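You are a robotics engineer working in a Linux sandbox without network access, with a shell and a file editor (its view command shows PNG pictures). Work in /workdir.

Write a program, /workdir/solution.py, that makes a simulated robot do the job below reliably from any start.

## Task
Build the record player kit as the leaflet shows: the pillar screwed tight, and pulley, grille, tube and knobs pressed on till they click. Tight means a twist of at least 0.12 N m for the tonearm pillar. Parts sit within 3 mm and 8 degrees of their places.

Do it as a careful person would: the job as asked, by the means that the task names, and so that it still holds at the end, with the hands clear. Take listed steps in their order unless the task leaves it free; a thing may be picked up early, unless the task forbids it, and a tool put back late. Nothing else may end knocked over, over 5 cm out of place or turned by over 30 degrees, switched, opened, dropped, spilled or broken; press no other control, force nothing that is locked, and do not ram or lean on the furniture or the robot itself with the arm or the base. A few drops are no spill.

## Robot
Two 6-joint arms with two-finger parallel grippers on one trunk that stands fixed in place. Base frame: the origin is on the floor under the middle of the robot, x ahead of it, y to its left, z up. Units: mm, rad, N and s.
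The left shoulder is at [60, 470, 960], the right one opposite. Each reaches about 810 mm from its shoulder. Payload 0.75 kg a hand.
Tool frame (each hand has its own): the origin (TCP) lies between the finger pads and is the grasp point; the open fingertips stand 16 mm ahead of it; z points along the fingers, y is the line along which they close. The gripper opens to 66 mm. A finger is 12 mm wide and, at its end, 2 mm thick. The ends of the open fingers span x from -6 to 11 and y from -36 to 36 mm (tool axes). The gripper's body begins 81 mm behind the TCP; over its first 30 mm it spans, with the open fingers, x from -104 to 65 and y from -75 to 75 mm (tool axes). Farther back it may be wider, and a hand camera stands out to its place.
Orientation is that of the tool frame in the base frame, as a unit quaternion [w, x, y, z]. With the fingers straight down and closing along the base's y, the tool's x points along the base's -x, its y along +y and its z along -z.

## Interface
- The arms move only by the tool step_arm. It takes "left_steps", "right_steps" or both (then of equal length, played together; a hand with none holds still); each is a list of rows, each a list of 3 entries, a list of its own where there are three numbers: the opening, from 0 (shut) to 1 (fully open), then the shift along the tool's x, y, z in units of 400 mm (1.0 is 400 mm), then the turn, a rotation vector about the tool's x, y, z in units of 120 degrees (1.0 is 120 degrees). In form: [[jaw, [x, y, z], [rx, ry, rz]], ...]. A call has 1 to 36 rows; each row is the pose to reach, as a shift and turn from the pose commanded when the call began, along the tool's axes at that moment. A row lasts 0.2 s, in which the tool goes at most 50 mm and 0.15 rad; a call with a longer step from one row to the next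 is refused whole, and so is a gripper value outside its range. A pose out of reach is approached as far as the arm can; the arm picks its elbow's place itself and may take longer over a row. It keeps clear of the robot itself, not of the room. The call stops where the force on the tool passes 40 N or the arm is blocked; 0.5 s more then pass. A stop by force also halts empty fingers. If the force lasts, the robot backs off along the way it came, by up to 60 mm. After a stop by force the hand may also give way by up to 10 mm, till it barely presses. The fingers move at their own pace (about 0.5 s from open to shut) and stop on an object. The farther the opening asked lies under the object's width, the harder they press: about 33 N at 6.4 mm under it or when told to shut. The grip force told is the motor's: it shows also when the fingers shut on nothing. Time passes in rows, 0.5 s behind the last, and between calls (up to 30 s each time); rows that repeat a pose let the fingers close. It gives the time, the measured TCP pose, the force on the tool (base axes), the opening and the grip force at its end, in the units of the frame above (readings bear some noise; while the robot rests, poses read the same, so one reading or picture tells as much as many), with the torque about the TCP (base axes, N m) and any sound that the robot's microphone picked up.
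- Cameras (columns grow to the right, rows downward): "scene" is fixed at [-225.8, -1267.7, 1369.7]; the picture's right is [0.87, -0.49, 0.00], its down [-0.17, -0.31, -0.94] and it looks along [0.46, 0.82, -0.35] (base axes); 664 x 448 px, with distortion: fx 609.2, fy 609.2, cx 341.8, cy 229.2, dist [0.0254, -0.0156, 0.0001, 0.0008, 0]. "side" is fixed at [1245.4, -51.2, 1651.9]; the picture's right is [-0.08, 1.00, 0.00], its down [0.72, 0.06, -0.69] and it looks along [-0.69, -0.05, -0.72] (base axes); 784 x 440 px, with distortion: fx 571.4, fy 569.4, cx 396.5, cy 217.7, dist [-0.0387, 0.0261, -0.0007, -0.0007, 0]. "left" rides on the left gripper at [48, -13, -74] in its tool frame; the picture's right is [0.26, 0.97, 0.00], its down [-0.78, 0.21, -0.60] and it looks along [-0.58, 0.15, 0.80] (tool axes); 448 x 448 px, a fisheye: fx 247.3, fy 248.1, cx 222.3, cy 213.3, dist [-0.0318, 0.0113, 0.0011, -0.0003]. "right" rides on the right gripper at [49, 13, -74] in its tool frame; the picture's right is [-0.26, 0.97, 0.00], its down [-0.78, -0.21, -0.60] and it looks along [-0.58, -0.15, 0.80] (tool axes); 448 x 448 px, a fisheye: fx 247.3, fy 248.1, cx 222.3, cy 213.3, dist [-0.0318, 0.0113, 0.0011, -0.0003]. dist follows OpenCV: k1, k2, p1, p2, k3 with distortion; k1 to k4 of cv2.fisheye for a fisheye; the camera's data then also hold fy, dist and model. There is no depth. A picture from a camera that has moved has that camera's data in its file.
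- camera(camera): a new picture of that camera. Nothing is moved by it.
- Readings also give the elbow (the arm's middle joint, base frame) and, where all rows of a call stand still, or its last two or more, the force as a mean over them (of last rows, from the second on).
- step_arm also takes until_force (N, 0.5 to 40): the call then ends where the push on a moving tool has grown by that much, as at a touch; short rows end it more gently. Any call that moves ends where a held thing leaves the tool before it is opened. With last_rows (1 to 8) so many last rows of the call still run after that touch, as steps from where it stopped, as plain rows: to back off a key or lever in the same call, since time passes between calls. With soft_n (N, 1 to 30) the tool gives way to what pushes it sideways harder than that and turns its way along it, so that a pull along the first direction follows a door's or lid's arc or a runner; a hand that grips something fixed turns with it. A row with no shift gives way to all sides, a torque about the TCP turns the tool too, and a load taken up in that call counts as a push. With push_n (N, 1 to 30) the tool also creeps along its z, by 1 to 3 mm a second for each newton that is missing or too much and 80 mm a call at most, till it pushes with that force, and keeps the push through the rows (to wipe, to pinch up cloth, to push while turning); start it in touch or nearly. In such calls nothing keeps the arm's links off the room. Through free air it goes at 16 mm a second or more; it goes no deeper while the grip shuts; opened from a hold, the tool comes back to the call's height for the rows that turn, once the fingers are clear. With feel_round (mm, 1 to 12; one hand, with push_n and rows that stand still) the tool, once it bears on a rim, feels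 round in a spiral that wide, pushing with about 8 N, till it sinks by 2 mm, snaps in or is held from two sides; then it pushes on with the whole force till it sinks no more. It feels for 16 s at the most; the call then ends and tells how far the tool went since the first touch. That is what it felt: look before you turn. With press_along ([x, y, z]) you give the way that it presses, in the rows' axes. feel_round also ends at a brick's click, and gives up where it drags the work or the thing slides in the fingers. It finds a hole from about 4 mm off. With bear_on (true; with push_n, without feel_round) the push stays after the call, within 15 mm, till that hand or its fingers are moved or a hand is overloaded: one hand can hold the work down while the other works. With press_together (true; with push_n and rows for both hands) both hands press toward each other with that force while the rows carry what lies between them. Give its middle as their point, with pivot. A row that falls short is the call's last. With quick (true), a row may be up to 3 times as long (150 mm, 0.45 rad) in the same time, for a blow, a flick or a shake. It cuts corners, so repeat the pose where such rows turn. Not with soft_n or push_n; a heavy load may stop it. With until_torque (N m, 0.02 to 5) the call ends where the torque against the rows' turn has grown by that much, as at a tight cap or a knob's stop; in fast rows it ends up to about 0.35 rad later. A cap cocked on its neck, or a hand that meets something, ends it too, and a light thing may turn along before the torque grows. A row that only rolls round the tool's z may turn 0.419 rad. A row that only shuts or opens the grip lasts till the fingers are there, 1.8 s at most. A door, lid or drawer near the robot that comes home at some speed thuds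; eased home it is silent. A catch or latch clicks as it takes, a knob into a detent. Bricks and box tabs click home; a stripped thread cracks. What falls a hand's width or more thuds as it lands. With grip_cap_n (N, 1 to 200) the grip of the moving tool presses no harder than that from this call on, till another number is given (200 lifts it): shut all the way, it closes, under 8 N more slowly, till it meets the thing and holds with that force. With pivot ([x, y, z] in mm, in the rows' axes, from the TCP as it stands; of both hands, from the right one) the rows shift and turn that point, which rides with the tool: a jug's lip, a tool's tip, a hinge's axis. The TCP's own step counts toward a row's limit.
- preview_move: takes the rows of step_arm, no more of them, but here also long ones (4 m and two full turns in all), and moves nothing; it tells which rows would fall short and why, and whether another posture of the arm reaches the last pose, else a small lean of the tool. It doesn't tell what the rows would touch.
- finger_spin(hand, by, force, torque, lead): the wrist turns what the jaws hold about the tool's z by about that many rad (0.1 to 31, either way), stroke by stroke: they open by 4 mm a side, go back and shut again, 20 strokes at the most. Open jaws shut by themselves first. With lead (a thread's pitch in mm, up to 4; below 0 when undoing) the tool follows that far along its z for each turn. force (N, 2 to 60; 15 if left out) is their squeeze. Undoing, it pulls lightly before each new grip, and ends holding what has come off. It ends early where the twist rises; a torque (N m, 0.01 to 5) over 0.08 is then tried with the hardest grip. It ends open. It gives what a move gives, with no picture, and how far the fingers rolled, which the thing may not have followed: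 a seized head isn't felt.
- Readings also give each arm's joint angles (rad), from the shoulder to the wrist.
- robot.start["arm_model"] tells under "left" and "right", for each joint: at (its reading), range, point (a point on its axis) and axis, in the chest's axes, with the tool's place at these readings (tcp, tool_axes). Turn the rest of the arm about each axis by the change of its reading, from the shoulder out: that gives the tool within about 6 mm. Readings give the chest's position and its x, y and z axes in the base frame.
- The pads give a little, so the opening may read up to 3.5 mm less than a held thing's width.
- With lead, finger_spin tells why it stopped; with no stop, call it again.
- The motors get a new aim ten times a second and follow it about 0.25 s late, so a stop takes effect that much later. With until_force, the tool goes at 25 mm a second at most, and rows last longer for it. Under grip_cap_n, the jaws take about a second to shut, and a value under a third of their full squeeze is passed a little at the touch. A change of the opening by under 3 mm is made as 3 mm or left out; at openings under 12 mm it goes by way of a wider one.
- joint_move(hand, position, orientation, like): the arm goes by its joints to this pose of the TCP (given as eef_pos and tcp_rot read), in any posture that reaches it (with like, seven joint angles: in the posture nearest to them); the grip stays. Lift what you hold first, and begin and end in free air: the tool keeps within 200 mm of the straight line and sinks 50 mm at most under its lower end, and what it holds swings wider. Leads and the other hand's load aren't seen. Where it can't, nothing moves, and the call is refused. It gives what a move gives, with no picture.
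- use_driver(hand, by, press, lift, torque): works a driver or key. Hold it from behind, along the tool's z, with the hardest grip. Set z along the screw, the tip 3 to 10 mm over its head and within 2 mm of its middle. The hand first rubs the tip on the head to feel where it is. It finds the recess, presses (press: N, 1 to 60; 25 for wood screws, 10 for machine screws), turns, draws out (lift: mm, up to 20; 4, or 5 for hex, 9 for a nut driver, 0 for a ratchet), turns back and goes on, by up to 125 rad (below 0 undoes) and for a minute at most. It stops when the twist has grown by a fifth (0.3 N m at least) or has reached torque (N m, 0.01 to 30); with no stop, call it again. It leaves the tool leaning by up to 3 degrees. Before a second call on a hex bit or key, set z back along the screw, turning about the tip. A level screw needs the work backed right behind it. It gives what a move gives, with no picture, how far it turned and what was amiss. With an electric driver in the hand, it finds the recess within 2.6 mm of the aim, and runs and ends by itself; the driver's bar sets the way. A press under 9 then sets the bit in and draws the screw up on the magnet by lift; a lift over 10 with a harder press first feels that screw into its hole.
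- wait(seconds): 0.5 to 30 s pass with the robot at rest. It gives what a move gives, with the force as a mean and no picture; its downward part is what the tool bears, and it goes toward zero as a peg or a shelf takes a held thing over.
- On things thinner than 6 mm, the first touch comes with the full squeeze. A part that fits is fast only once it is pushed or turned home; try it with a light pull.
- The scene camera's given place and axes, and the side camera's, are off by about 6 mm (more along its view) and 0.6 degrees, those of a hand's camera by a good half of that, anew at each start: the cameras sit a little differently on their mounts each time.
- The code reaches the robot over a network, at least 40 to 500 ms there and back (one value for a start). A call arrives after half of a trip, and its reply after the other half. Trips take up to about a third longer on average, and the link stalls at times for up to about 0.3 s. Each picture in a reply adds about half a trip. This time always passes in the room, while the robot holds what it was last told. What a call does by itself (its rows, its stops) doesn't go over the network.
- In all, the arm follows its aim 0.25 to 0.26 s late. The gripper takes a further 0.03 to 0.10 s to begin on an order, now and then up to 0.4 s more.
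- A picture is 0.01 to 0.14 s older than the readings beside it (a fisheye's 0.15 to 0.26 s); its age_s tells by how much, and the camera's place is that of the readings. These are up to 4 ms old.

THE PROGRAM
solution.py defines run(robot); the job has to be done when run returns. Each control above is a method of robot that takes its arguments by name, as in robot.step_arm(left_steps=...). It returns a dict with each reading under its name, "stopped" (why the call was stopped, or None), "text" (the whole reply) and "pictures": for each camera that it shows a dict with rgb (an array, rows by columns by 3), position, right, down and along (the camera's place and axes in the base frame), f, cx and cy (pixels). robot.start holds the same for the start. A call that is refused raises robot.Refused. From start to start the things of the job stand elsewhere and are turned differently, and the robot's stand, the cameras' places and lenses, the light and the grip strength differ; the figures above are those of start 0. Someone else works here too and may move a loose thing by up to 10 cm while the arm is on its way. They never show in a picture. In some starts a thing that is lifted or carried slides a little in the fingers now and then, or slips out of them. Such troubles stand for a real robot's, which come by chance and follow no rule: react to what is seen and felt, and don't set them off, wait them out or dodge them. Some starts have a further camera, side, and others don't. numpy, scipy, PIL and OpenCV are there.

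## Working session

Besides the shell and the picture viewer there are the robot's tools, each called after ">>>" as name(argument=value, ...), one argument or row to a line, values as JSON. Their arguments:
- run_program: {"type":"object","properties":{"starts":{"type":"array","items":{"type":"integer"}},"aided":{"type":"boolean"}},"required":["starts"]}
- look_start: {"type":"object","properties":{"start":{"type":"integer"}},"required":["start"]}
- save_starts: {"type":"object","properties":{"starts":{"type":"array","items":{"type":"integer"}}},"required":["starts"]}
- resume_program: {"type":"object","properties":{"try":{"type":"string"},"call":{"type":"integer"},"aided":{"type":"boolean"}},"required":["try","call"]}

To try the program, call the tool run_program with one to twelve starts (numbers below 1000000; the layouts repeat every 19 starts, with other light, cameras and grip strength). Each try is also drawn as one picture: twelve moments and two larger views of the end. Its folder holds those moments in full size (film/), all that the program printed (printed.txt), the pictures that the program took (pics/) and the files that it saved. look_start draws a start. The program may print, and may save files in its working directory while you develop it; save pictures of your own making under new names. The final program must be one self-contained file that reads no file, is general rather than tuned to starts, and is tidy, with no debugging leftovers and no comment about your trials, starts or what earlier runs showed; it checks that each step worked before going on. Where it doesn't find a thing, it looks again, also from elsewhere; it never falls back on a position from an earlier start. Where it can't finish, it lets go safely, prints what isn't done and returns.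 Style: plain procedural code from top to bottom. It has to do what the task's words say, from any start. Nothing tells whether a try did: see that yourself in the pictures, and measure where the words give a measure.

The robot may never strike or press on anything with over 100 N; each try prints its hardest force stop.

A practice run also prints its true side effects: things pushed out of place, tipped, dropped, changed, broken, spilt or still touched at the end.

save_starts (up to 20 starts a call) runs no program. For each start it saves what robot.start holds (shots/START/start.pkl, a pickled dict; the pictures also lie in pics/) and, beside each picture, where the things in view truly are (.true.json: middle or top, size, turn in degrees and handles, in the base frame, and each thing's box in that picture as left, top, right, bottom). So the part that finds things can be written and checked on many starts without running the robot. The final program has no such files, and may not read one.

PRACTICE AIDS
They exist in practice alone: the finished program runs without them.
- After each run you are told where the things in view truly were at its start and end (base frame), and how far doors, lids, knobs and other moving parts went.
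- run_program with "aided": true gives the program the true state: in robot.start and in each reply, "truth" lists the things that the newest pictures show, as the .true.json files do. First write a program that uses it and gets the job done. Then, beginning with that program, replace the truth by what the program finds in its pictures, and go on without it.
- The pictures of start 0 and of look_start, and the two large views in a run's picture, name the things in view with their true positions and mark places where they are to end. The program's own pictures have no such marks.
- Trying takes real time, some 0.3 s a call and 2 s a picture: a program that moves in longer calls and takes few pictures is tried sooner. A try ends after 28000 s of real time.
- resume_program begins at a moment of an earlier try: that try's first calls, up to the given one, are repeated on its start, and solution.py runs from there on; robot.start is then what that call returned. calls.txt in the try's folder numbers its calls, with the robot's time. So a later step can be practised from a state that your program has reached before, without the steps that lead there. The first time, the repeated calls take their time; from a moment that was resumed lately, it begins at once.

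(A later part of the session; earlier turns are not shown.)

```bash
cd /workdir && wc -l src/*.py && cat src/10_arm.py src/25_kit.py
```

```text
  252 src/10_arm.py
  135 src/20_shapes.py
  130 src/25_kit.py
  225 src/30_vision.py
   89 src/40_calibration.py
  168 src/45_finding.py
  152 src/50_moving.py
  136 src/60_planning.py
   12 src/90_run.py
 1299 total
"""Builds the record player kit in the order of its leaflet.

The hand cameras are calibrated on the plinth, the parts are found by fitting their outlines, and the
plinth is slid into reach. Each part is then picked up, stood upright or handed over where that is
needed, put in its place and checked. Units are mm, rad and N; poses are 4 x 4 matrices.
"""
import itertools

import cv2
import numpy as np
from scipy.spatial.transform import Rotation

HANDS = ("left", "right")
UP = np.array([0.0, 0.0, 1.0])


# ---------------------------------------------------------------- poses

def make_pose(rotation=None, place=(0.0, 0.0, 0.0)):
    """One pose or an array of them, from rotation matrices and places."""
    rotation = np.eye(3) if rotation is None else np.asarray(rotation)
    place = np.asarray(place, float)
    pose = np.zeros(np.broadcast_shapes(rotation.shape[:-2], place.shape[:-1]) + (4, 4))
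    pose[..., :3, :3] = rotation
    pose[..., :3, 3] = place
    pose[..., 3, 3] = 1.0
    return pose


def shift(x, y, z):
    return make_pose(None, np.stack(np.broadcast_arrays(x, y, z), -1))


def turn(axis, angle):
    """Rotation about "x", "y" or "z", for one angle or an array of them."""
    angle = np.asarray(angle, float)
    i, j = {"x": (1, 2), "y": (2, 0), "z": (0, 1)}[axis]
    pose = np.tile(np.eye(4), angle.shape + (1, 1))
    pose[..., i, i] = pose[..., j, j] = np.cos(angle)
    pose[..., j, i] = np.sin(angle)
    pose[..., i, j] = -np.sin(angle)
    return pose


def from_twist(twist):
    """The pose given by a rotation vector and a shift."""
    return make_pose(cv2.Rodrigues(np.array(twist[:3], float))[0], twist[3:6])


def to_twist(pose):
    return np.concatenate([Rotation.from_matrix(pose[..., :3, :3]).as_rotvec(), pose[..., :3, 3]], -1)


def inverse(pose):
    back = np.swapaxes(pose[..., :3, :3], -1, -2)
    return make_pose(back, -(back @ pose[..., :3, 3:])[..., 0])


def transform(pose, points):
    """Points (n, 3) under one pose or an array of them, or one point under one pose."""
    points = np.asarray(points)
    if points.ndim == 1:
        return pose[..., :3, :3] @ points + pose[..., :3, 3]
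    return points @ np.swapaxes(pose[..., :3, :3], -1, -2) + pose[..., None, :3, 3]


def dot(a, b):
    return np.einsum("...i,...i->...", a, b)


def length(vector):
    return np.sqrt(dot(vector, vector))


def unit(vector):
    return vector / (length(vector)[..., None] + 1e-9)


def heading(vector):
    return np.arctan2(vector[..., 1], vector[..., 0])


def wrap(angle):
    return (angle + np.pi) % (2 * np.pi) - np.pi


def tool_pose(place, bearing=0.0, lean=0.0, spin=0.0, roll=0.0):
    """Fingers down, then leaning toward the bearing and spun about their own axis."""
    return (make_pose(None, place) @ turn("z", bearing) @ turn("y", np.pi - np.asarray(lean))
            @ turn("x", roll) @ turn("z", spin))


# ---------------------------------------------------------------- arm model

UPPER_ARM, ELBOW_CROOK, FOREARM, HAND = np.hypot(300, 60), np.arctan2(60, 300), 300.0, 199.6
JOINT_LOW = np.array([-2.0, -0.9, 0.33, -2.3, 0.3, -2.9])
JOINT_HIGH = np.array([2.0, 1.205, 2.7, 2.3, 2.1, 2.9])
JOINT_FRICTION = np.array([4.0, 13.0, 9.0, 2.5, 3.0, 5.0]) / 1000    # rad by which a joint trails its aim
JOINT_SAG = np.array([0.0, 2.8, 3.3, 13.0, 13.0, 60.0]) / 1000        # rad per N m of the arm's own weight
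JOINT_STIFFNESS = np.array([43.0, 265.0, 227.0, 78.0, 37.0, 10.4])    # N m per rad


def arm_frames(joints):
    """The frames of the six joints and of the tool, seen from the shoulder."""
    q = np.moveaxis(np.asarray(joints), -1, 0)
    links = (turn("z", q[0]), turn("y", q[1]), shift(60, 0, 300) @ turn("y", q[2]),
             shift(0, 0, FOREARM) @ turn("z", q[3]), turn("y", q[4]), turn("z", q[5]), shift(0, 0, HAND))
    return list(itertools.accumulate(links, np.matmul))


def solve_joints(pose):
    """The joints that give a tool pose seen from the shoulder; a straight arm where it is too far."""
    wrist = pose[..., :3, 3] - HAND * pose[..., :3, 2]
    bend = np.arccos(np.clip((dot(wrist, wrist) - UPPER_ARM ** 2 - FOREARM ** 2) / (2 * UPPER_ARM * FOREARM), -1, 1))
    rise = (np.arctan2(length(wrist[..., :2]), wrist[..., 2])
            - np.arctan2(FOREARM * np.sin(bend), UPPER_ARM + FOREARM * np.cos(bend)))
    rest = turn("y", -rise - bend) @ turn("z", -heading(wrist)) @ pose
    return np.stack([heading(wrist), rise - ELBOW_CROOK, bend + ELBOW_CROOK, heading(rest[..., :3, 2]),
                     np.arccos(np.clip(rest[..., 2, 2], -1, 1)), np.arctan2(rest[..., 2, 1], -rest[..., 2, 0])], -1)


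def tool_at(arm, joints):
    """Where the tool truly is at these joint readings."""
    return arm["base"] @ arm_frames(joints + arm["offsets"])[-1]


def joints_for(arm, pose):
    """The joint readings at which the tool truly has this pose."""
    return solve_joints(inverse(arm["base"]) @ pose) - arm["offsets"]


def within_limits(joints):
    """Whether the joints are in range, with the hand's housing clear of the forearm."""
    folded = (joints[..., 4] > 1.7) & (np.abs(joints[..., 5]) > 2.2)
    return np.all((joints > JOINT_LOW) & (joints < JOINT_HIGH), -1) & ~folded


def jacobian(joints, point=(0.0, 0.0, 0.0), frame=6):
    """How each joint moves a point that is fixed in one of the arm's frames (3 x 6, mm per rad)."""
    frames = np.array(arm_frames(joints))
    axes = frames[np.arange(6), :3, [2, 1, 1, 2, 1, 2]]
    moves = np.cross(axes, transform(frames[frame], point) - frames[:6, :3, 3])
    return moves.T * (np.arange(6) <= frame)


def sag(arm, joints):
    """How far the joints must be aimed past their readings to bear the arm's weight and its load."""
    weights = ((7.8, (36, 0, 180), 1), (7.4, (0, 0, 150), 2), (8.8, (-5, 0, 80), 5))
    own = sum(weight * jacobian(joints, point, frame)[2] for weight, point, frame in weights)
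    return (own * JOINT_SAG + arm["load"] * jacobian(joints)[2] / JOINT_STIFFNESS) / 1000


# ---------------------------------------------------------------- motion

JAW_OPEN = 66.0


def read_pose(reply, hand):
    w, x, y, z = reply[hand + "_tcp_rot"]
    return make_pose(Rotation.from_quat([x, y, z, w]).as_matrix(), reply[hand + "_eef_pos"])


def camera_pose(picture):
    axes = np.array([picture["right"], picture["down"], picture["along"]]).T
    return make_pose(Rotation.from_matrix(axes).as_matrix(), picture["position"])


def new_arm(robot, hand):
    """What is known of an arm before it is calibrated."""
    start = robot.start
    shoulder = make_pose(None, np.round(np.add(start["chest position"], start["arm_model"][hand]["point"][1])))
    picture = start["pictures"].get(hand) or robot.camera(camera=hand)["pictures"][hand]
    mount = inverse(read_pose(start, hand)) @ camera_pose(picture)
    return {"hand": hand, "shoulder": shoulder, "given_mount": mount, "base": shoulder, "mount": mount,
            "offsets": np.zeros(6), "errors": np.zeros(17), "jaw": JAW_OPEN, "load": 0.0, "way": np.zeros(6),
            "gain": 0.003, "held": None, "parked": True}


def note_readings(cell, reply):
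    cell["reply"] = reply
    for hand in HANDS:
        arm = cell[hand]
        arm["read"] = read_pose(reply, hand)
        arm["joints"] = solve_joints(inverse(arm["shoulder"]) @ arm["read"])
        arm["tool"] = tool_at(arm, arm["joints"])
        arm["width"] = reply[hand + "_gripper_width"]


def jump(cell, hand, joints):
    """Go to these joints by an absolute move, after which the arm's aim is known exactly."""
    arm = cell[hand]
    aim = joints + sag(arm, joints)
    pose = arm["shoulder"] @ arm_frames(aim)[-1]
    x, y, z, w = Rotation.from_matrix(pose[:3, :3]).as_quat().tolist()
    mirror = np.array([-1, 1, 1, -1, 1, -1]) if hand == "left" else 1
    reply = cell["robot"].joint_move(hand=hand, position=pose[:3, 3].tolist(), orientation=[w, x, y, z],
                                     like=np.insert(aim * mirror, 2, 0.0).tolist())
    arm["aim"], arm["way"], arm["astray"] = aim, np.sign(joints - arm["joints"]), False
    note_readings(cell, reply)


def short_steps(start, aims):
    """The aims, with more between them where a step is longer than a row may be."""
    steps = [start]
    for aim in aims:
        move = to_twist(inverse(arm_frames(steps[-1])[-1]) @ arm_frames(aim)[-1])
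        steps += list(np.linspace(steps[-1], aim, int(max(length(move[:3]) / 0.143, length(move[3:]) / 47)) + 2)[1:])
    return np.array(steps[1:])


def play(cell, hand, aims, **options):
    """Aim an arm's joints row by row. Tells whether all rows ran."""
    arm = cell[hand]
    steps = short_steps(arm["aim"], aims)
    for chunk in np.array_split(steps, -(-len(steps) // 36)):
        moves = to_twist(inverse(arm_frames(arm["aim"])[-1]) @ arm_frames(chunk)[-1])
        rows = [[float(np.clip(arm["jaw"] / JAW_OPEN, 0, 1)), (move[3:] / 400).tolist(), (move[:3] / np.radians(120)).tolist()]
                for move in moves]
        arm["aim"] = chunk[-1]
        note_readings(cell, cell["robot"].step_arm(**{hand + "_steps": rows}, **options))
        if cell["reply"]["stopped"]:
            arm["aim"], arm["astray"] = arm["joints"] + sag(arm, arm["joints"]), True
            return False
    return True


def follow(cell, hand, path, afresh=False):
    """Lead the joints along a path in spite of their sag and friction. Unless it starts afresh, the aim keeps
    whatever lead it has on the joints beyond these two."""
    arm = cell[hand]
    aims, last = [], arm["joints"]
    lead = 0 if afresh else arm["aim"] - last - sag(arm, last) - JOINT_FRICTION * arm["way"]
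    for joints in path:
        arm["way"] = np.clip(arm["way"] + (joints - last) / 0.0004, -1, 1)
        aims.append(joints + lead + sag(arm, joints) + JOINT_FRICTION * arm["way"])
        last = joints
    return play(cell, hand, aims)


def paced(path, pace):
    """Rows along a finely given path of joints, up to pace mm long, that start and end gently."""
    poses = arm_frames(path)[-1]
    moves = to_twist(inverse(poses[:-1]) @ poses[1:])
    clock = np.r_[0, np.cumsum(np.maximum(length(moves[:, :3]) / 0.135, length(moves[:, 3:]) / pace) + 1e-9)]
    rows = np.arange(1, int(clock[-1]) + 4)
    speeds = np.minimum(np.minimum(rows / 2, (rows[::-1] / 3) ** 2), 1)
    return np.transpose([np.interp(np.cumsum(speeds) / speeds.sum() * clock[-1], clock, joint) for joint in path.T])


def park_joints(arm):
    side = np.sign(arm["shoulder"][1, 3])
    return joints_for(arm, tool_pose([350, 520 * side, 1000], 0.17 * side))


# ---------------------------------------------------------------- the kit

TABLE, TRAY_HEIGHT, PLINTH_HEIGHT = 740.0, 6.0, 40.0
FLIP, ALONG_Y, ACROSS = turn("x", np.pi), turn("x", -np.pi / 2), turn("z", np.pi / 2)
HOLES = {"motor": (13.4, -105, -36), "bush": (9.4, -55, 0), "pillar": (4.3, 55, 62),
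         "speaker": (13.5, 112, 72), "tube": (7.4, 112, 5)}    # radius and place in the plinth's top
POST, REST_SLOT, KNOB_SHAFTS = shift(-92, -17.3, 0), shift(55, -28, 0), (shift(117, -40, 0), shift(117, -84, 0))
LEAFLET_PAGE = turn("y", -1.045) @ shift(153, 0, 0)


def tray(rings, *others):
    """A tray with its holders. A ring is given by its place, radius and height."""
    return join(block(GREY, 150, 125, -TRAY_HEIGHT, 0, corner=12), *others,
                *[rod(GREY, radius, 0, height, shift(x, y, 0)) for x, y, radius, height in rings],
                *[bore(GREY, radius - 4, x, y, height) for x, y, radius, height in rings])


def ring(finish, radius, inner, height, bevel):
    return join(rod(finish, radius, 0, height, bevel=bevel), bore(finish, inner, 0, 0, height), bore(finish, inner, 0, 0, 0, FLIP))


SHAPES = {
    "plinth": join(
        plain(block(SKY, 150, 110, 8 - PLINTH_HEIGHT, 0, corner=16)), patch(SKY, 149, 109, 15.5, HERE),
        mark(SKY, 7.4, 5.4, 0, REST_SLOT, -1), *[bore(SKY, *hole, 0) for hole in HOLES.values()],
        plain(rod(METAL, 6, 0, 12, POST)), plain(rod(METAL, 2.5, 12, 24, POST)),
        *[plain(rod(METAL, radius, 0, top, shaft)) for shaft in KNOB_SHAFTS for radius, top in ((6.6, 3), (3, 14))]),
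    "left tray": tray([(-110, 85, 13, 19), (-110, 0, 8.7, 21), (-110, -85, 17, 21)], plain(rod(GREY, 20, 0, 14, shift(50, 0, 0)))),
    "right tray": tray([(114, 30, 8.2, 13), (114, -30, 11, 11), (114, -93, 17.4, 15)],
                       *[block(GREY, 11, 2, 0, 16, shift(39, y, 0)) for y in (-39, -21)],
                       *[plain(block(GREY, 8, 2, 0, 13, shift(39, y, 0))) for y in (21, 39)],
                       *[plain(block(GREY, 5, 2.5, 0, 18, shift(-41, y, 0))) for y in (87, 103)],
                       plain(rod(GREY, 10, 0, 10, shift(52, 95, 0)))),
    "leaflet": join(plain(block(PAPER, 156, 214, -80, 0, LEAFLET_PAGE)), patch(PAPER, 153, 211, 0, LEAFLET_PAGE)),
    "robot": join(block(DARK, 170, 600, 750, 835)),
    "motor": join(rod(BLUE, 15, 0, 9, bevel=1), rod(METAL, 11.9, -19.6, 0), rod(METAL, 1.8, 9, 21.4)),
    "bush": join(ring(BRASS, 14, 4.7, 9, 0.6), rod(BRASS, 7.9, -18, 0), bore(BRASS, 4.7, 0, 0, 18, FLIP)),
    "idler": ring(RED, 15, 3.2, 11, 1),
    "pulley": ring(BRASS, 7, 2.6, 14, 1),
    "hub": join(rod(CREAM, 25, 0, 16, bevel=0.5), rod(METAL, 3.4, -20, 0), rod(METAL, 3.4, 16, 38), rod(METAL, 2, 38, 40)),
    "platter": join(rod(DARK, 84.5, 0, 10), bore(DARK, 15.6, 36, 0, 10), bore(DARK, 15.6, -36, 0, 10), bore(DARK, 4.8, 0, 0, 10)),
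    "adapter": ring(YELLOW, 19, 4.1, 11, 1.6),
    "rest": join(block(DARK, 9, 7, 0, 47), block(DARK, 6, 4, -14, 0),
                 *[block(DARK, 2.2, 7, 47, 56, shift(x, 0, 0)) for x in (-6.8, 6.8)]),
    "pillar": join(rod(METAL, 11.5, 0, 43, bevel=1), rod(METAL, 2.5, -11.5, 0), rod(METAL, 2, 43, 58)),
    "tonearm": join(
        rod(DARK, 11, -8, 8), bore(DARK, 3.5, 0, 0, 8), rod(METAL, 3.8, -121, -11, ALONG_Y),
        rod(DARK, 7, 15, 18, ALONG_Y), rod(METAL, 3.7, 11, 44, ALONG_Y),
        block(DARK, 10.6, 14.5, -3, 3, shift(0, -135.5, 0), 3), mark(DARK, 6.5, 9.3, 0, shift(0, -136, 3), -1)),
    "counterweight": ring(STEEL, 12, 4.5, 18, 1.5),
    "cartridge": join(block(RED, 9, 12, 0, 12, bevel=1.1), block(RED, 5.5, 8.5, -12, 0)),
    "tube": join(rod(DARK, 11, 0, 12), rod(DARK, 5.9, -10, 0), rod(METAL, 6.5, 12, 38), rod(GLASS, 10, 12, 55)),
    "speaker": join(rod(DARK, 21, 0, 9, bevel=1.2), rod(METAL, 12, -14, 0)),
    "grille": join(rod(CREAM, 25, 0, 14, bevel=0.5), bore(CREAM, 22, 0, 0, 0, FLIP)),
    "knob": join(rod(ORANGE, 11, 0, 16), bore(ORANGE, 4, 0, 0, 0, FLIP)),
}


def part(parent, seat, depth, grips, tilts, spins=None, click=False, reversible=False):
    """A part slides down its own z by depth into its seat on its parent. A grip is a frame whose y the
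    fingers close along, and a width. On a level floor the part rests at one of its tilts and, unless it
    is round, at one of its spins. These angles are degrees."""
    grips = [(shift(0, 0, frame) if np.isscalar(frame) else frame, width) for frame, width in grips]
    return {"parent": parent, "seat": seat, "depth": depth, "grips": grips, "tilts": np.radians(tilts),
            "spins": np.radians(spins or [0]), "round": spins is None, "click": click, "reversible": reversible}


def in_hole(name):
    return shift(*HOLES[name][1:], 0)


KIT = {    # in the order of the leaflet
    "motor": part("plinth", in_hole("motor"), 20, [(4.5, 30), (-9, 24)], (0, 81)),
    "bush": part("plinth", in_hole("bush"), 18, [(4.5, 28), (-9, 16)], (0, 71, 180)),
    "idler": part("plinth", POST @ shift(0, 0, 12), 12, [(5.5, 30)], (0, 90), reversible=True),
    "pulley": part("motor", shift(0, 0, 10), 11.5, [(7, 14)], (0, 90), click=True, reversible=True),
    "hub": part("bush", shift(0, 0, 9), 20, [(8, 50), (28, 7), (-11, 7)], (0, 44, 90, 134)),
    "platter": part("hub", shift(0, 0, 16), 24, [(shift(0, 0, 5) @ ACROSS, 43)], (0,), (0,)),
    "adapter": part("platter", shift(0, 0, 10), 14, [(5.5, 38)], (0, 90), reversible=True),
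    "rest": part("plinth", REST_SLOT, 14, [(34, 14), (shift(0, 0, 40) @ ACROSS, 18)], (0, 90), (0, 90)),
    "pillar": part("plinth", in_hole("pillar"), 11.5, [(33, 23), (22, 23)], (0, 90)),
    "tonearm": part("pillar", shift(0, 0, 51), 15, [(shift(0, y, 0) @ turn("z", side * np.pi / 2), width)
                                                    for y, width in ((0, 22), (-35, 8)) for side in (1, -1)], (0,), (0,)),
    "counterweight": part("tonearm", ALONG_Y @ shift(0, 0, 18), 26, [(9, 24)], (0, 90), reversible=True),
    "cartridge": part("tonearm", shift(0, -136, 3), 12, [(shift(0, 0, 6) @ ACROSS, 18), (6, 24)], (0, 74, 90, 180), (0, 90)),
    "tube": part("plinth", in_hole("tube"), 10, [(7, 22), (28, 20)], (0, 91), click=True),
    "speaker": part("plinth", in_hole("speaker"), 14, [(4.5, 42), (-7, 24)], (0, 57, 180)),
    "grille": part("speaker", shift(0, 0, 1), 8, [(7, 50)], (0, 90, 180), click=True),
    "knob 1": part("plinth", KNOB_SHAFTS[0] @ shift(0, 0, 3), 11, [(8, 22)], (0, 90, 180), click=True),
    "knob 2": part("plinth", KNOB_SHAFTS[1] @ shift(0, 0, 3), 11, [(8, 22)], (0, 90, 180), click=True),
}
SEARCH_ORDER = ("platter", "adapter", "idler", "motor", "bush", "knob 1", "knob 2", "cartridge", "hub", "grille",
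                "tonearm", "rest", "pulley", "speaker", "tube", "counterweight", "pillar")    # the most distinct first


# ---------------------------------------------------------------- the gripper

FINGER = np.array([    # sections of a finger: z, least and most x, inner and outer y from the pad
    [15.9, -1.7, 8.5, 0.0, 2.5],
    [0.0, -6.3, 11.5, 0.0, 9.5],
    [-38.0, -20.0, 19.0, 4.0, 28.0],
    [-53.0, -26.0, 27.0, 6.0, 33.0],
    [-75.0, -25.0, 25.0, 0.0, 40.0]])


def finger_sections(heights, width):
    """The corners of both fingers at these tool heights: finger, height, corner, xyz."""
    low, high, inner, outer = (np.interp(-heights, -FINGER[:, 0], column) for column in FINGER.T[1:])
    corners = np.array([(x, y + width / 2, heights) for x, y in ((low, inner), (high, inner), (high, outer), (low, outer))])
    return corners.transpose(2, 0, 1) * np.array([[1, 1, 1], [1, -1, 1]])[:, None, None]


def hand_points(width):
    """Points all over the hand, the denser the nearer they are to the fingertips."""
    corners = finger_sections(np.array([15.9, 11, 5, -2, -10, -19, -29, -40, -53, -65]), width)
    rail = itertools.product((-25, 25), range(-75, 76, 25), (-75, -102))
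    housing = [(x, y, z) for x, z in ((-60, -98), (-100, -98), (-117, -122), (66, -72), (66, -95)) for y in (-25, 0, 25)]
    wrist = itertools.product((-35, 35), (-35, 35), (-150, -230))
    return np.vstack([corners.reshape(-1, 3), (corners + np.roll(corners, 1, 2)).reshape(-1, 3) / 2, [*rail, *housing, *wrist]])


def fingertip_shape():
    """The outline that the tips of the open fingers show to their own camera."""
    lines = np.array([[(-1.7, 33, 15.9), (-8, 34.5, -5), (-1, 0, 0)], [(-1.7, 33, 15.9), (8, 33, 15.9), (0, 0, 1)],
                      [(8.4, 35, 15.9), (12.3, 45, -5), (0, 1, 0)]])
    edges = [records(EDGE, HERE, np.linspace(start, end, 10)[1:-1], unit(end - start), out, -UP, UP, True, DARK)
             for start, end, out in np.vstack([lines, lines * [1, -1, 1]])]
    return {"solids": NO_SOLIDS, "edges": np.concatenate(edges)}
```

```bash
cd /workdir && cat src/50_moving.py src/60_planning.py src/90_run.py dev/t11.py dev/hooks.py dev/tail_survey.py build.sh ed.py
```

```text
# ---------------------------------------------------------------- moving and looking

OVERHEAD = TABLE + 105    # no loose thing stands as high as this


def clearance(solids, tools, points, enough):
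    """How near the points of each tool pose come to the solids, up to a distance that is enough."""
    cloud = transform(tools, points).reshape(-1, 3)
    least = np.full(len(cloud), float(enough))
    extents = dot(np.abs(solids["frame"][:, :3, :3]), solids["half"][:, None]) + enough
    lows, highs = solids["frame"][:, :3, 3] - extents, solids["frame"][:, :3, 3] + extents
    x, y, z = cloud.T.copy()
    for index in np.flatnonzero(np.all((lows < cloud.max(0, initial=-1e9)) & (highs > cloud.min(0, initial=1e9)), 1)):
        low, high = lows[index], highs[index]
        close = np.flatnonzero((z < high[2]) & (x > low[0]) & (x < high[0]) & (y > low[1]) & (y < high[1]))
        least[close] = np.minimum(least[close], gaps(solids[index:index + 1], cloud[close])[0])
    return least.reshape(len(tools), len(points)).min(1)


def carried_points(arm):
    """Points of the hand and of the part in it."""
    held = [transform(arm["held pose"], shape_of(arm["held"])["hull"])] if arm["held"] else []
    return np.vstack([hand_points(max(arm["jaw"], arm["width"])), *held])


def travel(cell, hand, joints):
    """Go through free air to these joints, in an arch that is high enough, with the other arm out of the way."""
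    arm = cell[hand]
    for other in HANDS:
        if other != hand and not cell[other]["parked"]:
            park(cell, other)
    share = np.linspace(0, 1, 41)[:, None]
    rise = np.clip(np.sin(np.pi * share) * 1.4, 0, 1)
    onward = (1 - np.cos(np.pi * np.clip(1.3 * share - 0.15, 0, 1))) / 2
    points, solids = carried_points(arm), obstacles(cell)
    for lift in (0, 0.05, 0.1, 0.16, 0.24, 0.35):
        path = arm["joints"] + onward * (joints - arm["joints"]) + rise * lift * np.array([0, -1, 0, 0, 0.6, 0])
        tools = tool_at(arm, path)
        room = np.minimum(clearance(solids, tools, points, 30), transform(tools, points)[..., 2].min(1) - TABLE - 30)
        if np.all(room >= np.minimum(np.where(share[:, 0] < 0.5, room[0], room[-1]) - 2 + 25 * rise[:, 0] ** 2, 25)):
            break
    arm["parked"] = False
    follow(cell, hand, paced(path, 30 if arm["held"] else 45), afresh=True)
    if arm["astray"]:
        jump(cell, hand, joints)


def park(cell, hand):
    travel(cell, hand, park_joints(cell[hand]))
    cell[hand]["parked"] = True


def hold_still(cell, hand, rows, **options):
    play(cell, hand, [cell[hand]["aim"]] * rows, **options)


def look(cell, hand):
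    """A new view from a hand's camera, taken once the arm is at rest."""
    arm = cell[hand]
    for _ in range(4):
        before = arm["read"]
        hold_still(cell, hand, 1)
        if length(arm["read"][:3, 3] - before[:3, 3]) < 1:
            break
    view = make_view(arm, cell["robot"].camera(camera=hand)["pictures"][hand])
    cell["views"] = cell["views"][-60:] + [view]
    return view


def viewpoints(cell, hand, places, distances):
    """Joints from which the camera may look at some places, the lines of sight, and which of these are free."""
    arm, count = cell[hand], 2500
    draw = cell["dice"].uniform
    tools = tool_pose(np.zeros(3), draw(-np.pi, np.pi, count), draw(0, 0.85, count), draw(-np.pi, np.pi, count))
    target = arm["mount"][:3, 3] + draw(*distances, (count, 1)) * [-0.25, 0, 0.97]
    tools[:, :3, 3] = cell["dice"].choice(places, count) - dot(tools[:, :3, :3], target[:, None])
    joints, points = joints_for(arm, tools), hand_points(JAW_OPEN)
    good = within_limits(joints) & (joints[:, 2] > 0.5) & (transform(tools, points)[..., 2].min(1) > OVERHEAD)
    good[good] = clearance(obstacles(cell), tools[good], points, 30) > 25
    cameras = tools[good] @ arm["mount"]
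    pixels = lens(arm["open view"], transform(inverse(cameras), places))
    return joints[good], cameras[:, None, :3, 3] - places, sample(cv2.erode(arm["open view"]["free"], np.ones((41, 41)), borderValue=0), pixels)


def visit(cell, hand, stations):
    """Look from each of these sets of joints, the nearest first, with the fingers open."""
    arm, stations = cell[hand], list(stations)
    arm["jaw"] = JAW_OPEN
    while stations:
        travel(cell, hand, stations.pop(np.argmin([length((joints - arm["joints"]) * [2, 2, 1, 1, 1, 1]) for joints in stations])))
        yield look(cell, hand)


def look_over(cell, hand, places, count):
    """Views that together show these places closely, from above and from several sides."""
    joints, sights, free = viewpoints(cell, hand, places, (170, 300))
    sides = np.maximum(unit(sights) @ unit(level(np.arange(4) * np.pi / 2) + 2 * UP).T, 0) ** 8
    worth = sides * (free * (200 / length(sights)) ** 2)[..., None]
    chosen = []
    for _ in range(min(count, len(joints))):
        chosen.append(np.sqrt(worth + worth[chosen].sum(0)).sum((1, 2)).argmax())
    return list(visit(cell, hand, joints[chosen]))


def calibrate(cell, hand):
    """Find the plinth, look at it in very different postures, and solve for the arm's errors."""
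    arm = cell[hand]
    side = np.sign(arm["shoulder"][1, 3])
    for x, y, spin in ((480, 110, 0.0), (430, 50, 0.6), (510, 200, -0.6), (380, 160, 0.0)):
        arm["open view"] = next(visit(cell, hand, [joints_for(arm, tool_pose([x, y * side, 1040], -0.7 * side, 0.35, spin))]))
        if learn_from(cell, arm["open view"]):
            break
    else:
        return False
    joints = viewpoints(cell, hand, transform(cell["poses"]["plinth"], 40 * level(np.arange(6.0))), (200, 320))[0]
    joints, chosen = joints[np.abs(joints[:, 5]) < 2], [arm["joints"]]
    for _ in range(6):
        chosen.append(joints[length((joints[:, None] - np.array(chosen)) * [2, 1, 1, 1, 2, 0.6]).min(1).argmax()])
    for view in visit(cell, hand, chosen[1:]):
        learn_from(cell, view)
    steady = np.median([view["rgb"] for view in cell["views"] if view["hand"] == hand], 0)
    fingers = dict(view, rgb=steady, pose=HERE, free=np.ones_like(view["free"]))
    arm["fingertips"] = refine([fingers], fingertip_shape(), inverse(arm["mount"]), stiffness(0.004, 3), reaches=(10, 6, 3, 2, 1.5))[0]
    solve_calibration(cell)
    return True


def reachable_field(cell, hand):
    """Places all over the part of the table that a hand can work on."""
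    places = FIELD[30::8, ::8].reshape(-1, 3)
    return places[(length(places - cell[hand]["shoulder"][:3, 3]) < 790) & (gaps(obstacles(cell, ("left tray", "right tray", *KIT)), places).min(0) > 0)]


def survey(cell):
    """Calibrate both arms, look over the table, and find everything on it. Tells whether the plinth was found."""
    poses = cell["poses"]
    for hand, side in zip(HANDS, (1, -1)):
        if not calibrate(cell, hand):
            return False
        places, tray = reachable_field(cell, hand), hand + " tray"
        for view in look_over(cell, hand, places, 5):
            learn_from(cell, view)
        poses[tray] = find_furniture(cell, tray, cell["views"], (550, poses["plinth"][1, 3] + 310 * side, TABLE + TRAY_HEIGHT))
        poses["leaflet"] = find_furniture(cell, "leaflet", cell["views"], (730, poses["plinth"][1, 3], TABLE))
        for view in look_over(cell, hand, places[gaps(placed(SHAPES[tray]["solids"], poses[tray]), places)[0] < 70], 9):
            learn_from(cell, view)
    for name in ("left tray", "right tray", "leaflet"):
        poses[name] = find_furniture(cell, name, cell["views"], poses[name][:3, 3])
    find_parts(cell, KIT, cell["views"])
    return True


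# ---------------------------------------------------------------- planning grasps

PINCH_X = 2.5                                            # where the middle of the pads lies in the tool's x
PINCH_DEPTHS = {7.0: 0.0, 11.5: 0.15, 14.0: 0.7}         # tool z at which a part may be pinched, and how poor that is
SPARE = 9.0                                              # by how much the fingers open beyond a part's width
STANDOFF = 45.0                                          # how far the tool stands back before it reaches for a part
REGRASP = 2.5                                            # what it costs to put a part down and take it anew
TOP_HEAVY = ("hub", "rest", "pillar", "tube")            # parts that don't stand upright on the table


def spins_of(name, seated=False):
    """The turns about its own axis that make no difference to a part."""
    count = 24 if KIT[name]["round"] or (seated and name == "platter") else 1 if name == "tonearm" else 2
    return turn("z", np.arange(count) * 2 * np.pi / count)


def levelled(name, pose):
    """The same pose of a round part, spun so that its y is level."""
    return pose @ turn("z", heading(pose[2, :2])) if KIT[name]["round"] else pose


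def holds_of(name):
    """The ways to hold a part: the tool's poses in its frame, the widths, and how poor each way is."""
    pitches, solids, found = turn("y", np.pi - np.radians(np.arange(-180, 180, 7.5))), shape_of(name)["solids"], []
    for (frame, width), (depth, cost) in itertools.product(KIT[name]["grips"], PINCH_DEPTHS.items()):
        holds = frame @ pitches @ shift(-PINCH_X, 0, -depth)
        if name == "platter":
            holds = holds[(holds[:, 2, 2] < -0.75) & (depth > 10)]
        else:
            holds = holds[clearance(solids, holds, hand_points(width + 2), 1) > 0]
        cost += 0.1 * (frame is not KIT[name]["grips"][0][0]) + 1.5 * (width < 10)
        found += [(hold, width, cost) for hold in holds]
    return map(np.array, zip(*found))


def awkwardness(cell, hand, tools, widths, without):
    """How awkward each tool pose is with the fingers round a width; infinite where it is out of reach or blocked."""
    arm, solids = cell[hand], obstacles(cell, without)
    floors, costs = solids["half"][:, 0] == 150, np.full(tools.shape[:-2], np.inf)
    for width in np.unique(widths):
        good = (tools[..., 2, 2] < -0.45) & (widths == width)
        for back in (0, STANDOFF):
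            good[good] = within_limits(joints_for(arm, tools[good] @ shift(0, 0, -back)))
        poses, joints = tools[good], joints_for(arm, tools[good])
        points = np.vstack([hand_points(min(width + SPARE, JAW_OPEN)), finger_sections(np.array([15.9, 8]), width).reshape(-1, 3)])
        above = np.minimum(clearance(solids[floors], poses, points, 2), transform(poses, points)[..., 2].min(1) - TABLE)
        room = np.minimum.reduce([clearance(solids[~floors], poses, points, 6), 3 * above,
                                  clearance(solids, poses, points[points[:, 2] < -50], 12) - 6])
        costs[good] = (np.where(room > -1, 3 * (1 - room / 6) ** 2, np.inf) + np.arccos(-poses[:, 2, 2].clip(-1, 1)) ** 2
                       + 2 * np.maximum(0.6 - joints[:, 2], 0) + np.maximum(0.6 - joints[:, 4], 0) + 0.005 * joints[:, 5] ** 4)
    return costs


def grasp_costs(cell, hand, name, pose, holds, widths):
    """The tool poses that take a part in each hold, by hold and spin, and their costs."""
    tools = levelled(name, pose) @ spins_of(name) @ holds[:, None]
    return tools, awkwardness(cell, hand, tools, widths[:, None], (name,))


def seat_of(cell, name):
    return cell["poses"][KIT[name]["parent"]] @ KIT[name]["seat"]


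def seating_costs(cell, hand, name, holds, widths):
    """The tool poses that seat a part in each hold, by hold and spin, and their costs. The camera should look
    down on the seat, and a loose part may drop the last bit of its way."""
    seat = seat_of(cell, name)
    seats = seat @ spins_of(name, seated=True)
    tools = (np.vstack([seats, flipped(name, seats)]) if KIT[name]["reversible"] else seats) @ holds[:, None]
    early = make_pose(None, seat[:3, 2] * (0.5 if KIT[name]["click"] else 3))
    slant = np.arccos(unit(tools[..., :3, :3] @ cell[hand]["mount"][:3, 3])[..., 2])
    return tools, awkwardness(cell, hand, early @ tools, widths[:, None], (name,)) + 2 * np.maximum(slant - 0.6, 0) ** 2


def staging_poses(cell, hand, name):
    """Poses in which a part may be put down on a free patch of the table, well within a hand's reach."""
    places = FIELD[::4, ::4].reshape(-1, 3)
    away = length((places - cell[hand]["shoulder"][:3, 3])[:, :2])
    on_top = np.abs(places[:, 1] - cell["poses"]["leaflet"][1, 3]) < 470
    worth = np.minimum(gaps(obstacles(cell, (name,)), places).min(0), 110) - np.abs(away - 430) / 4
    tilts = [tilt for tilt in KIT[name]["tilts"] if tilt > 0 or name not in TOP_HEAVY]
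    poses = [turn("z", yaw) @ turn("y", tilt) for tilt in tilts
             for yaw in spaced(0, 2 * np.pi, 0.8 if np.sin(tilt) > 0.1 or not KIT[name]["round"] else 7)]
    return set_down(name, np.array(poses), places[on_top][worth[on_top].argmax()], TABLE)


def plan_route(cell, name, holds, widths, poor):
    """For each hand the cost of getting a part from each hold to its seat, and the stops that may lie on the way.
    A stop is a pose on the table with the cost that is left from there."""
    left = {hand: seating_costs(cell, hand, name, holds, widths)[1].min(1) for hand in HANDS}
    poses = np.vstack([staging_poses(cell, hand, name) for hand in HANDS])
    grasps = {hand: np.array([grasp_costs(cell, hand, name, pose, holds, widths)[1].min(1) for pose in poses]) for hand in HANDS}
    for _ in range(3):
        onward = REGRASP + np.min([grasps[hand] + poor + left[hand] for hand in HANDS], (0, 2))
        left = {hand: np.minimum(left[hand], (grasps[hand] + onward[:, None]).min(0)) for hand in HANDS}
    return left, list(zip(poses, onward))


def plan_pick(cell, name):
    """The best way to take a part from where it lies, or None if there is no way."""
    holds, widths, poor = holds_of(name)
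    grasps = {hand: grasp_costs(cell, hand, name, cell["poses"][name], holds, widths) for hand in HANDS}
    left, stops = {hand: seating_costs(cell, hand, name, holds, widths)[1].min(1) for hand in HANDS}, []
    if min((grasps[hand][1].min(1) + poor + left[hand]).min() for hand in HANDS) > REGRASP + 1:
        left, stops = plan_route(cell, name, holds, widths, poor)
    costs = np.array([grasps[hand][1] + (poor + left[hand])[:, None] for hand in HANDS])
    side, hold, spin = np.unravel_index(costs.argmin(), costs.shape)
    if np.isfinite(costs.min()):
        return {"hand": HANDS[side], "tool": grasps[HANDS[side]][0][hold, spin], "hold": holds[hold], "width": widths[hold],
                "stops": stops, "cost": costs.min(), "pick": grasps[HANDS[side]][1][hold, spin], "left": left[HANDS[side]][hold]}
    return None


def plan_slide(cell):
    """Places through which to slide the plinth, so that the hands reach the seats of their parts from above."""
    plinth = cell["poses"]["plinth"]
    rim = np.vstack([outline(150, 110, 16, 8)[0] - drop * UP for drop in (5, 20, 36)])
    solids = obstacles(cell, ("plinth", *cell["fitted"]))
    seats = {"plinth": HERE}
    for name, kit in KIT.items():
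        seats[name] = seats[kit["parent"]] @ kit["seat"]
    goals = FIELD[15:80:3, 90:210:4].reshape(-1, 3) * [1, 1, 0] - plinth[:3, 3] * [1, 1, 0]
    strain = length(goals) / 10
    for name in KIT:
        hand = "left" if name in cell["poses"] and cell["poses"][name][1, 3] > plinth[1, 3] else "right"
        away = length((goals + (plinth @ seats[name])[:3, 3] - cell[hand]["shoulder"][:3, 3])[:, :2])
        strain += np.maximum(away - 530, 0) ** 2 * (0.1 if name == "pillar" else 0.01)
    least = min(clearance(solids, plinth[None], rim, 14)[0] - 2, 12)
    for goal, bend in itertools.product(goals[np.argsort(strain)], (0, 0.5, -0.2)):
        corners = np.array([0 * UP, goal * [0.5, bend / 2, 0], goal * [1, bend, 0], goal])
        path = make_pose(None, np.linspace(corners[:-1], corners[1:], 7).reshape(-1, 3)) @ plinth
        if clearance(solids, path[-1:], rim, 14)[0] > 12 and clearance(solids, path, rim, 14).min() > least:
            return make_pose(None, corners[1:]) @ plinth
    return []


# ---------------------------------------------------------------- the job

def new_cell(robot):
    """All that the program knows, with both arms sent to their parking places."""
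    cell = {"robot": robot, "poses": {"robot": HERE}, "fitted": {}, "views": [], "sightings": [], "dice": np.random.default_rng(0),
            **{hand: new_arm(robot, hand) for hand in HANDS}}
    note_readings(cell, robot.start)
    for hand in HANDS:
        jump(cell, hand, park_joints(cell[hand]))
    return cell
# plan all picks offline
from dv import *
for s in map(int,sys.argv[1:]):
    cell=pickle.load(open(f'cell{s}.pkl','rb'));cell['views']=[];cell['poses']=P=pickle.load(open(f'found{s}.pkl','rb'));t0=time.time()
    w=plan_slide(cell);o=['slide %s %.0fs'%(w[-1][:2,3].round() if len(w) else None,time.time()-t0)]
    if len(w): P['plinth']=w[-1]
    for n in KIT:
        if n in P:
            p=plan_pick(cell,n);d=min(length((middle(n,P[n])-cell[h]['shoulder'][:3,3])[:2]) for h in HANDS)
            if p is None: o.append('%s NONE(d%.0f t%.0f)'%(n.upper(),d,np.degrees(np.arccos(P[n][2,2]))))
            elif p['cost']>1.8: o.append('%s %.1f+%.1f p%.0f'%(n,p['pick'],p['left'],np.degrees(np.arccos(-p['hold'][2,2]))))
        else: o.append(n+'?')
        P[n]=seat_of(cell,n)
    print(s,'%.0fs'%(time.time()-t0),'; '.join(o),flush=True)
import pickle,numpy as np,time
def pack(cell,views=True):
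    c={k:v for k,v in cell.items() if k not in('robot',)};c['reply']={}
    def pv(v):
        m=float(v['rgb'].max());return dict(v,rgb=(v['rgb']*(255/m)+.5).astype(np.uint8),scale=m/255)
    c['views']=[pv(v) for v in cell['views']] if views else []
    for h in('left','right'):
        c[h]=dict(c[h])
        if 'open view' in c[h]: c[h]['open view']={k:v for k,v in c[h]['open view'].items() if k!='rgb'}
    return c
def unpack_view(v): v['rgb']=v['rgb'].astype(np.float32)*np.float32(v['scale']);return v
def load(f):
    c=pickle.load(open(f,'rb'));[unpack_view(v) for v in c['views']];return c


def find_parts(cell, names, views): pass
def run(robot):
    import sys,pickle;sys.path.insert(0,'/workdir/dev');import hooks
    cell=new_cell(robot);truth={}
    cam=robot.camera
    def camera(camera):
        r=cam(camera=camera);truth.update({t['name']: t for t in r['truth']});return r
    robot.camera=camera
    ok=survey(cell);cell['truth']=list(truth.values());print(ok,cell['reply']['clock'])
    pickle.dump(hooks.pack(cell),open('cell.pkl','wb'))
#!/bin/bash
# usage: build.sh [dev tail files]
cd /workdir; cat src/*.py "$@" > solution.py; cat src/*.py > dev/sol.py; python3 -m py_compile solution.py
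def rep(f,a,b,n=1):
    f='/workdir/src/'+f if not f.startswith('/') else f
    import glob;f=glob.glob(f+'*')[0]
    s=open(f).read();assert s.count(a)>=1,('missing',a[:60]);assert n==0 or s.count(a)==n,('many',s.count(a),a[:60]);open(f,'w').write(s.replace(a,b))
def fn(name,new):
    """replace top-level def by name in any src file"""
    import glob,re
    for f in sorted(glob.glob('/workdir/src/*.py')):
        s=open(f).read();m=re.search(r'^def '+name+r'\(.*?(?=\n\n\n|\Z)',s,re.S|re.M)
        if m:
            t=s[:m.start()]+new.strip('\n')+s[m.end():] if new.strip() else s[:m.start()-3]+s[m.end():]
            open(f,'w').write(t.rstrip('\n')+'\n');return
    raise KeyError(name)
```

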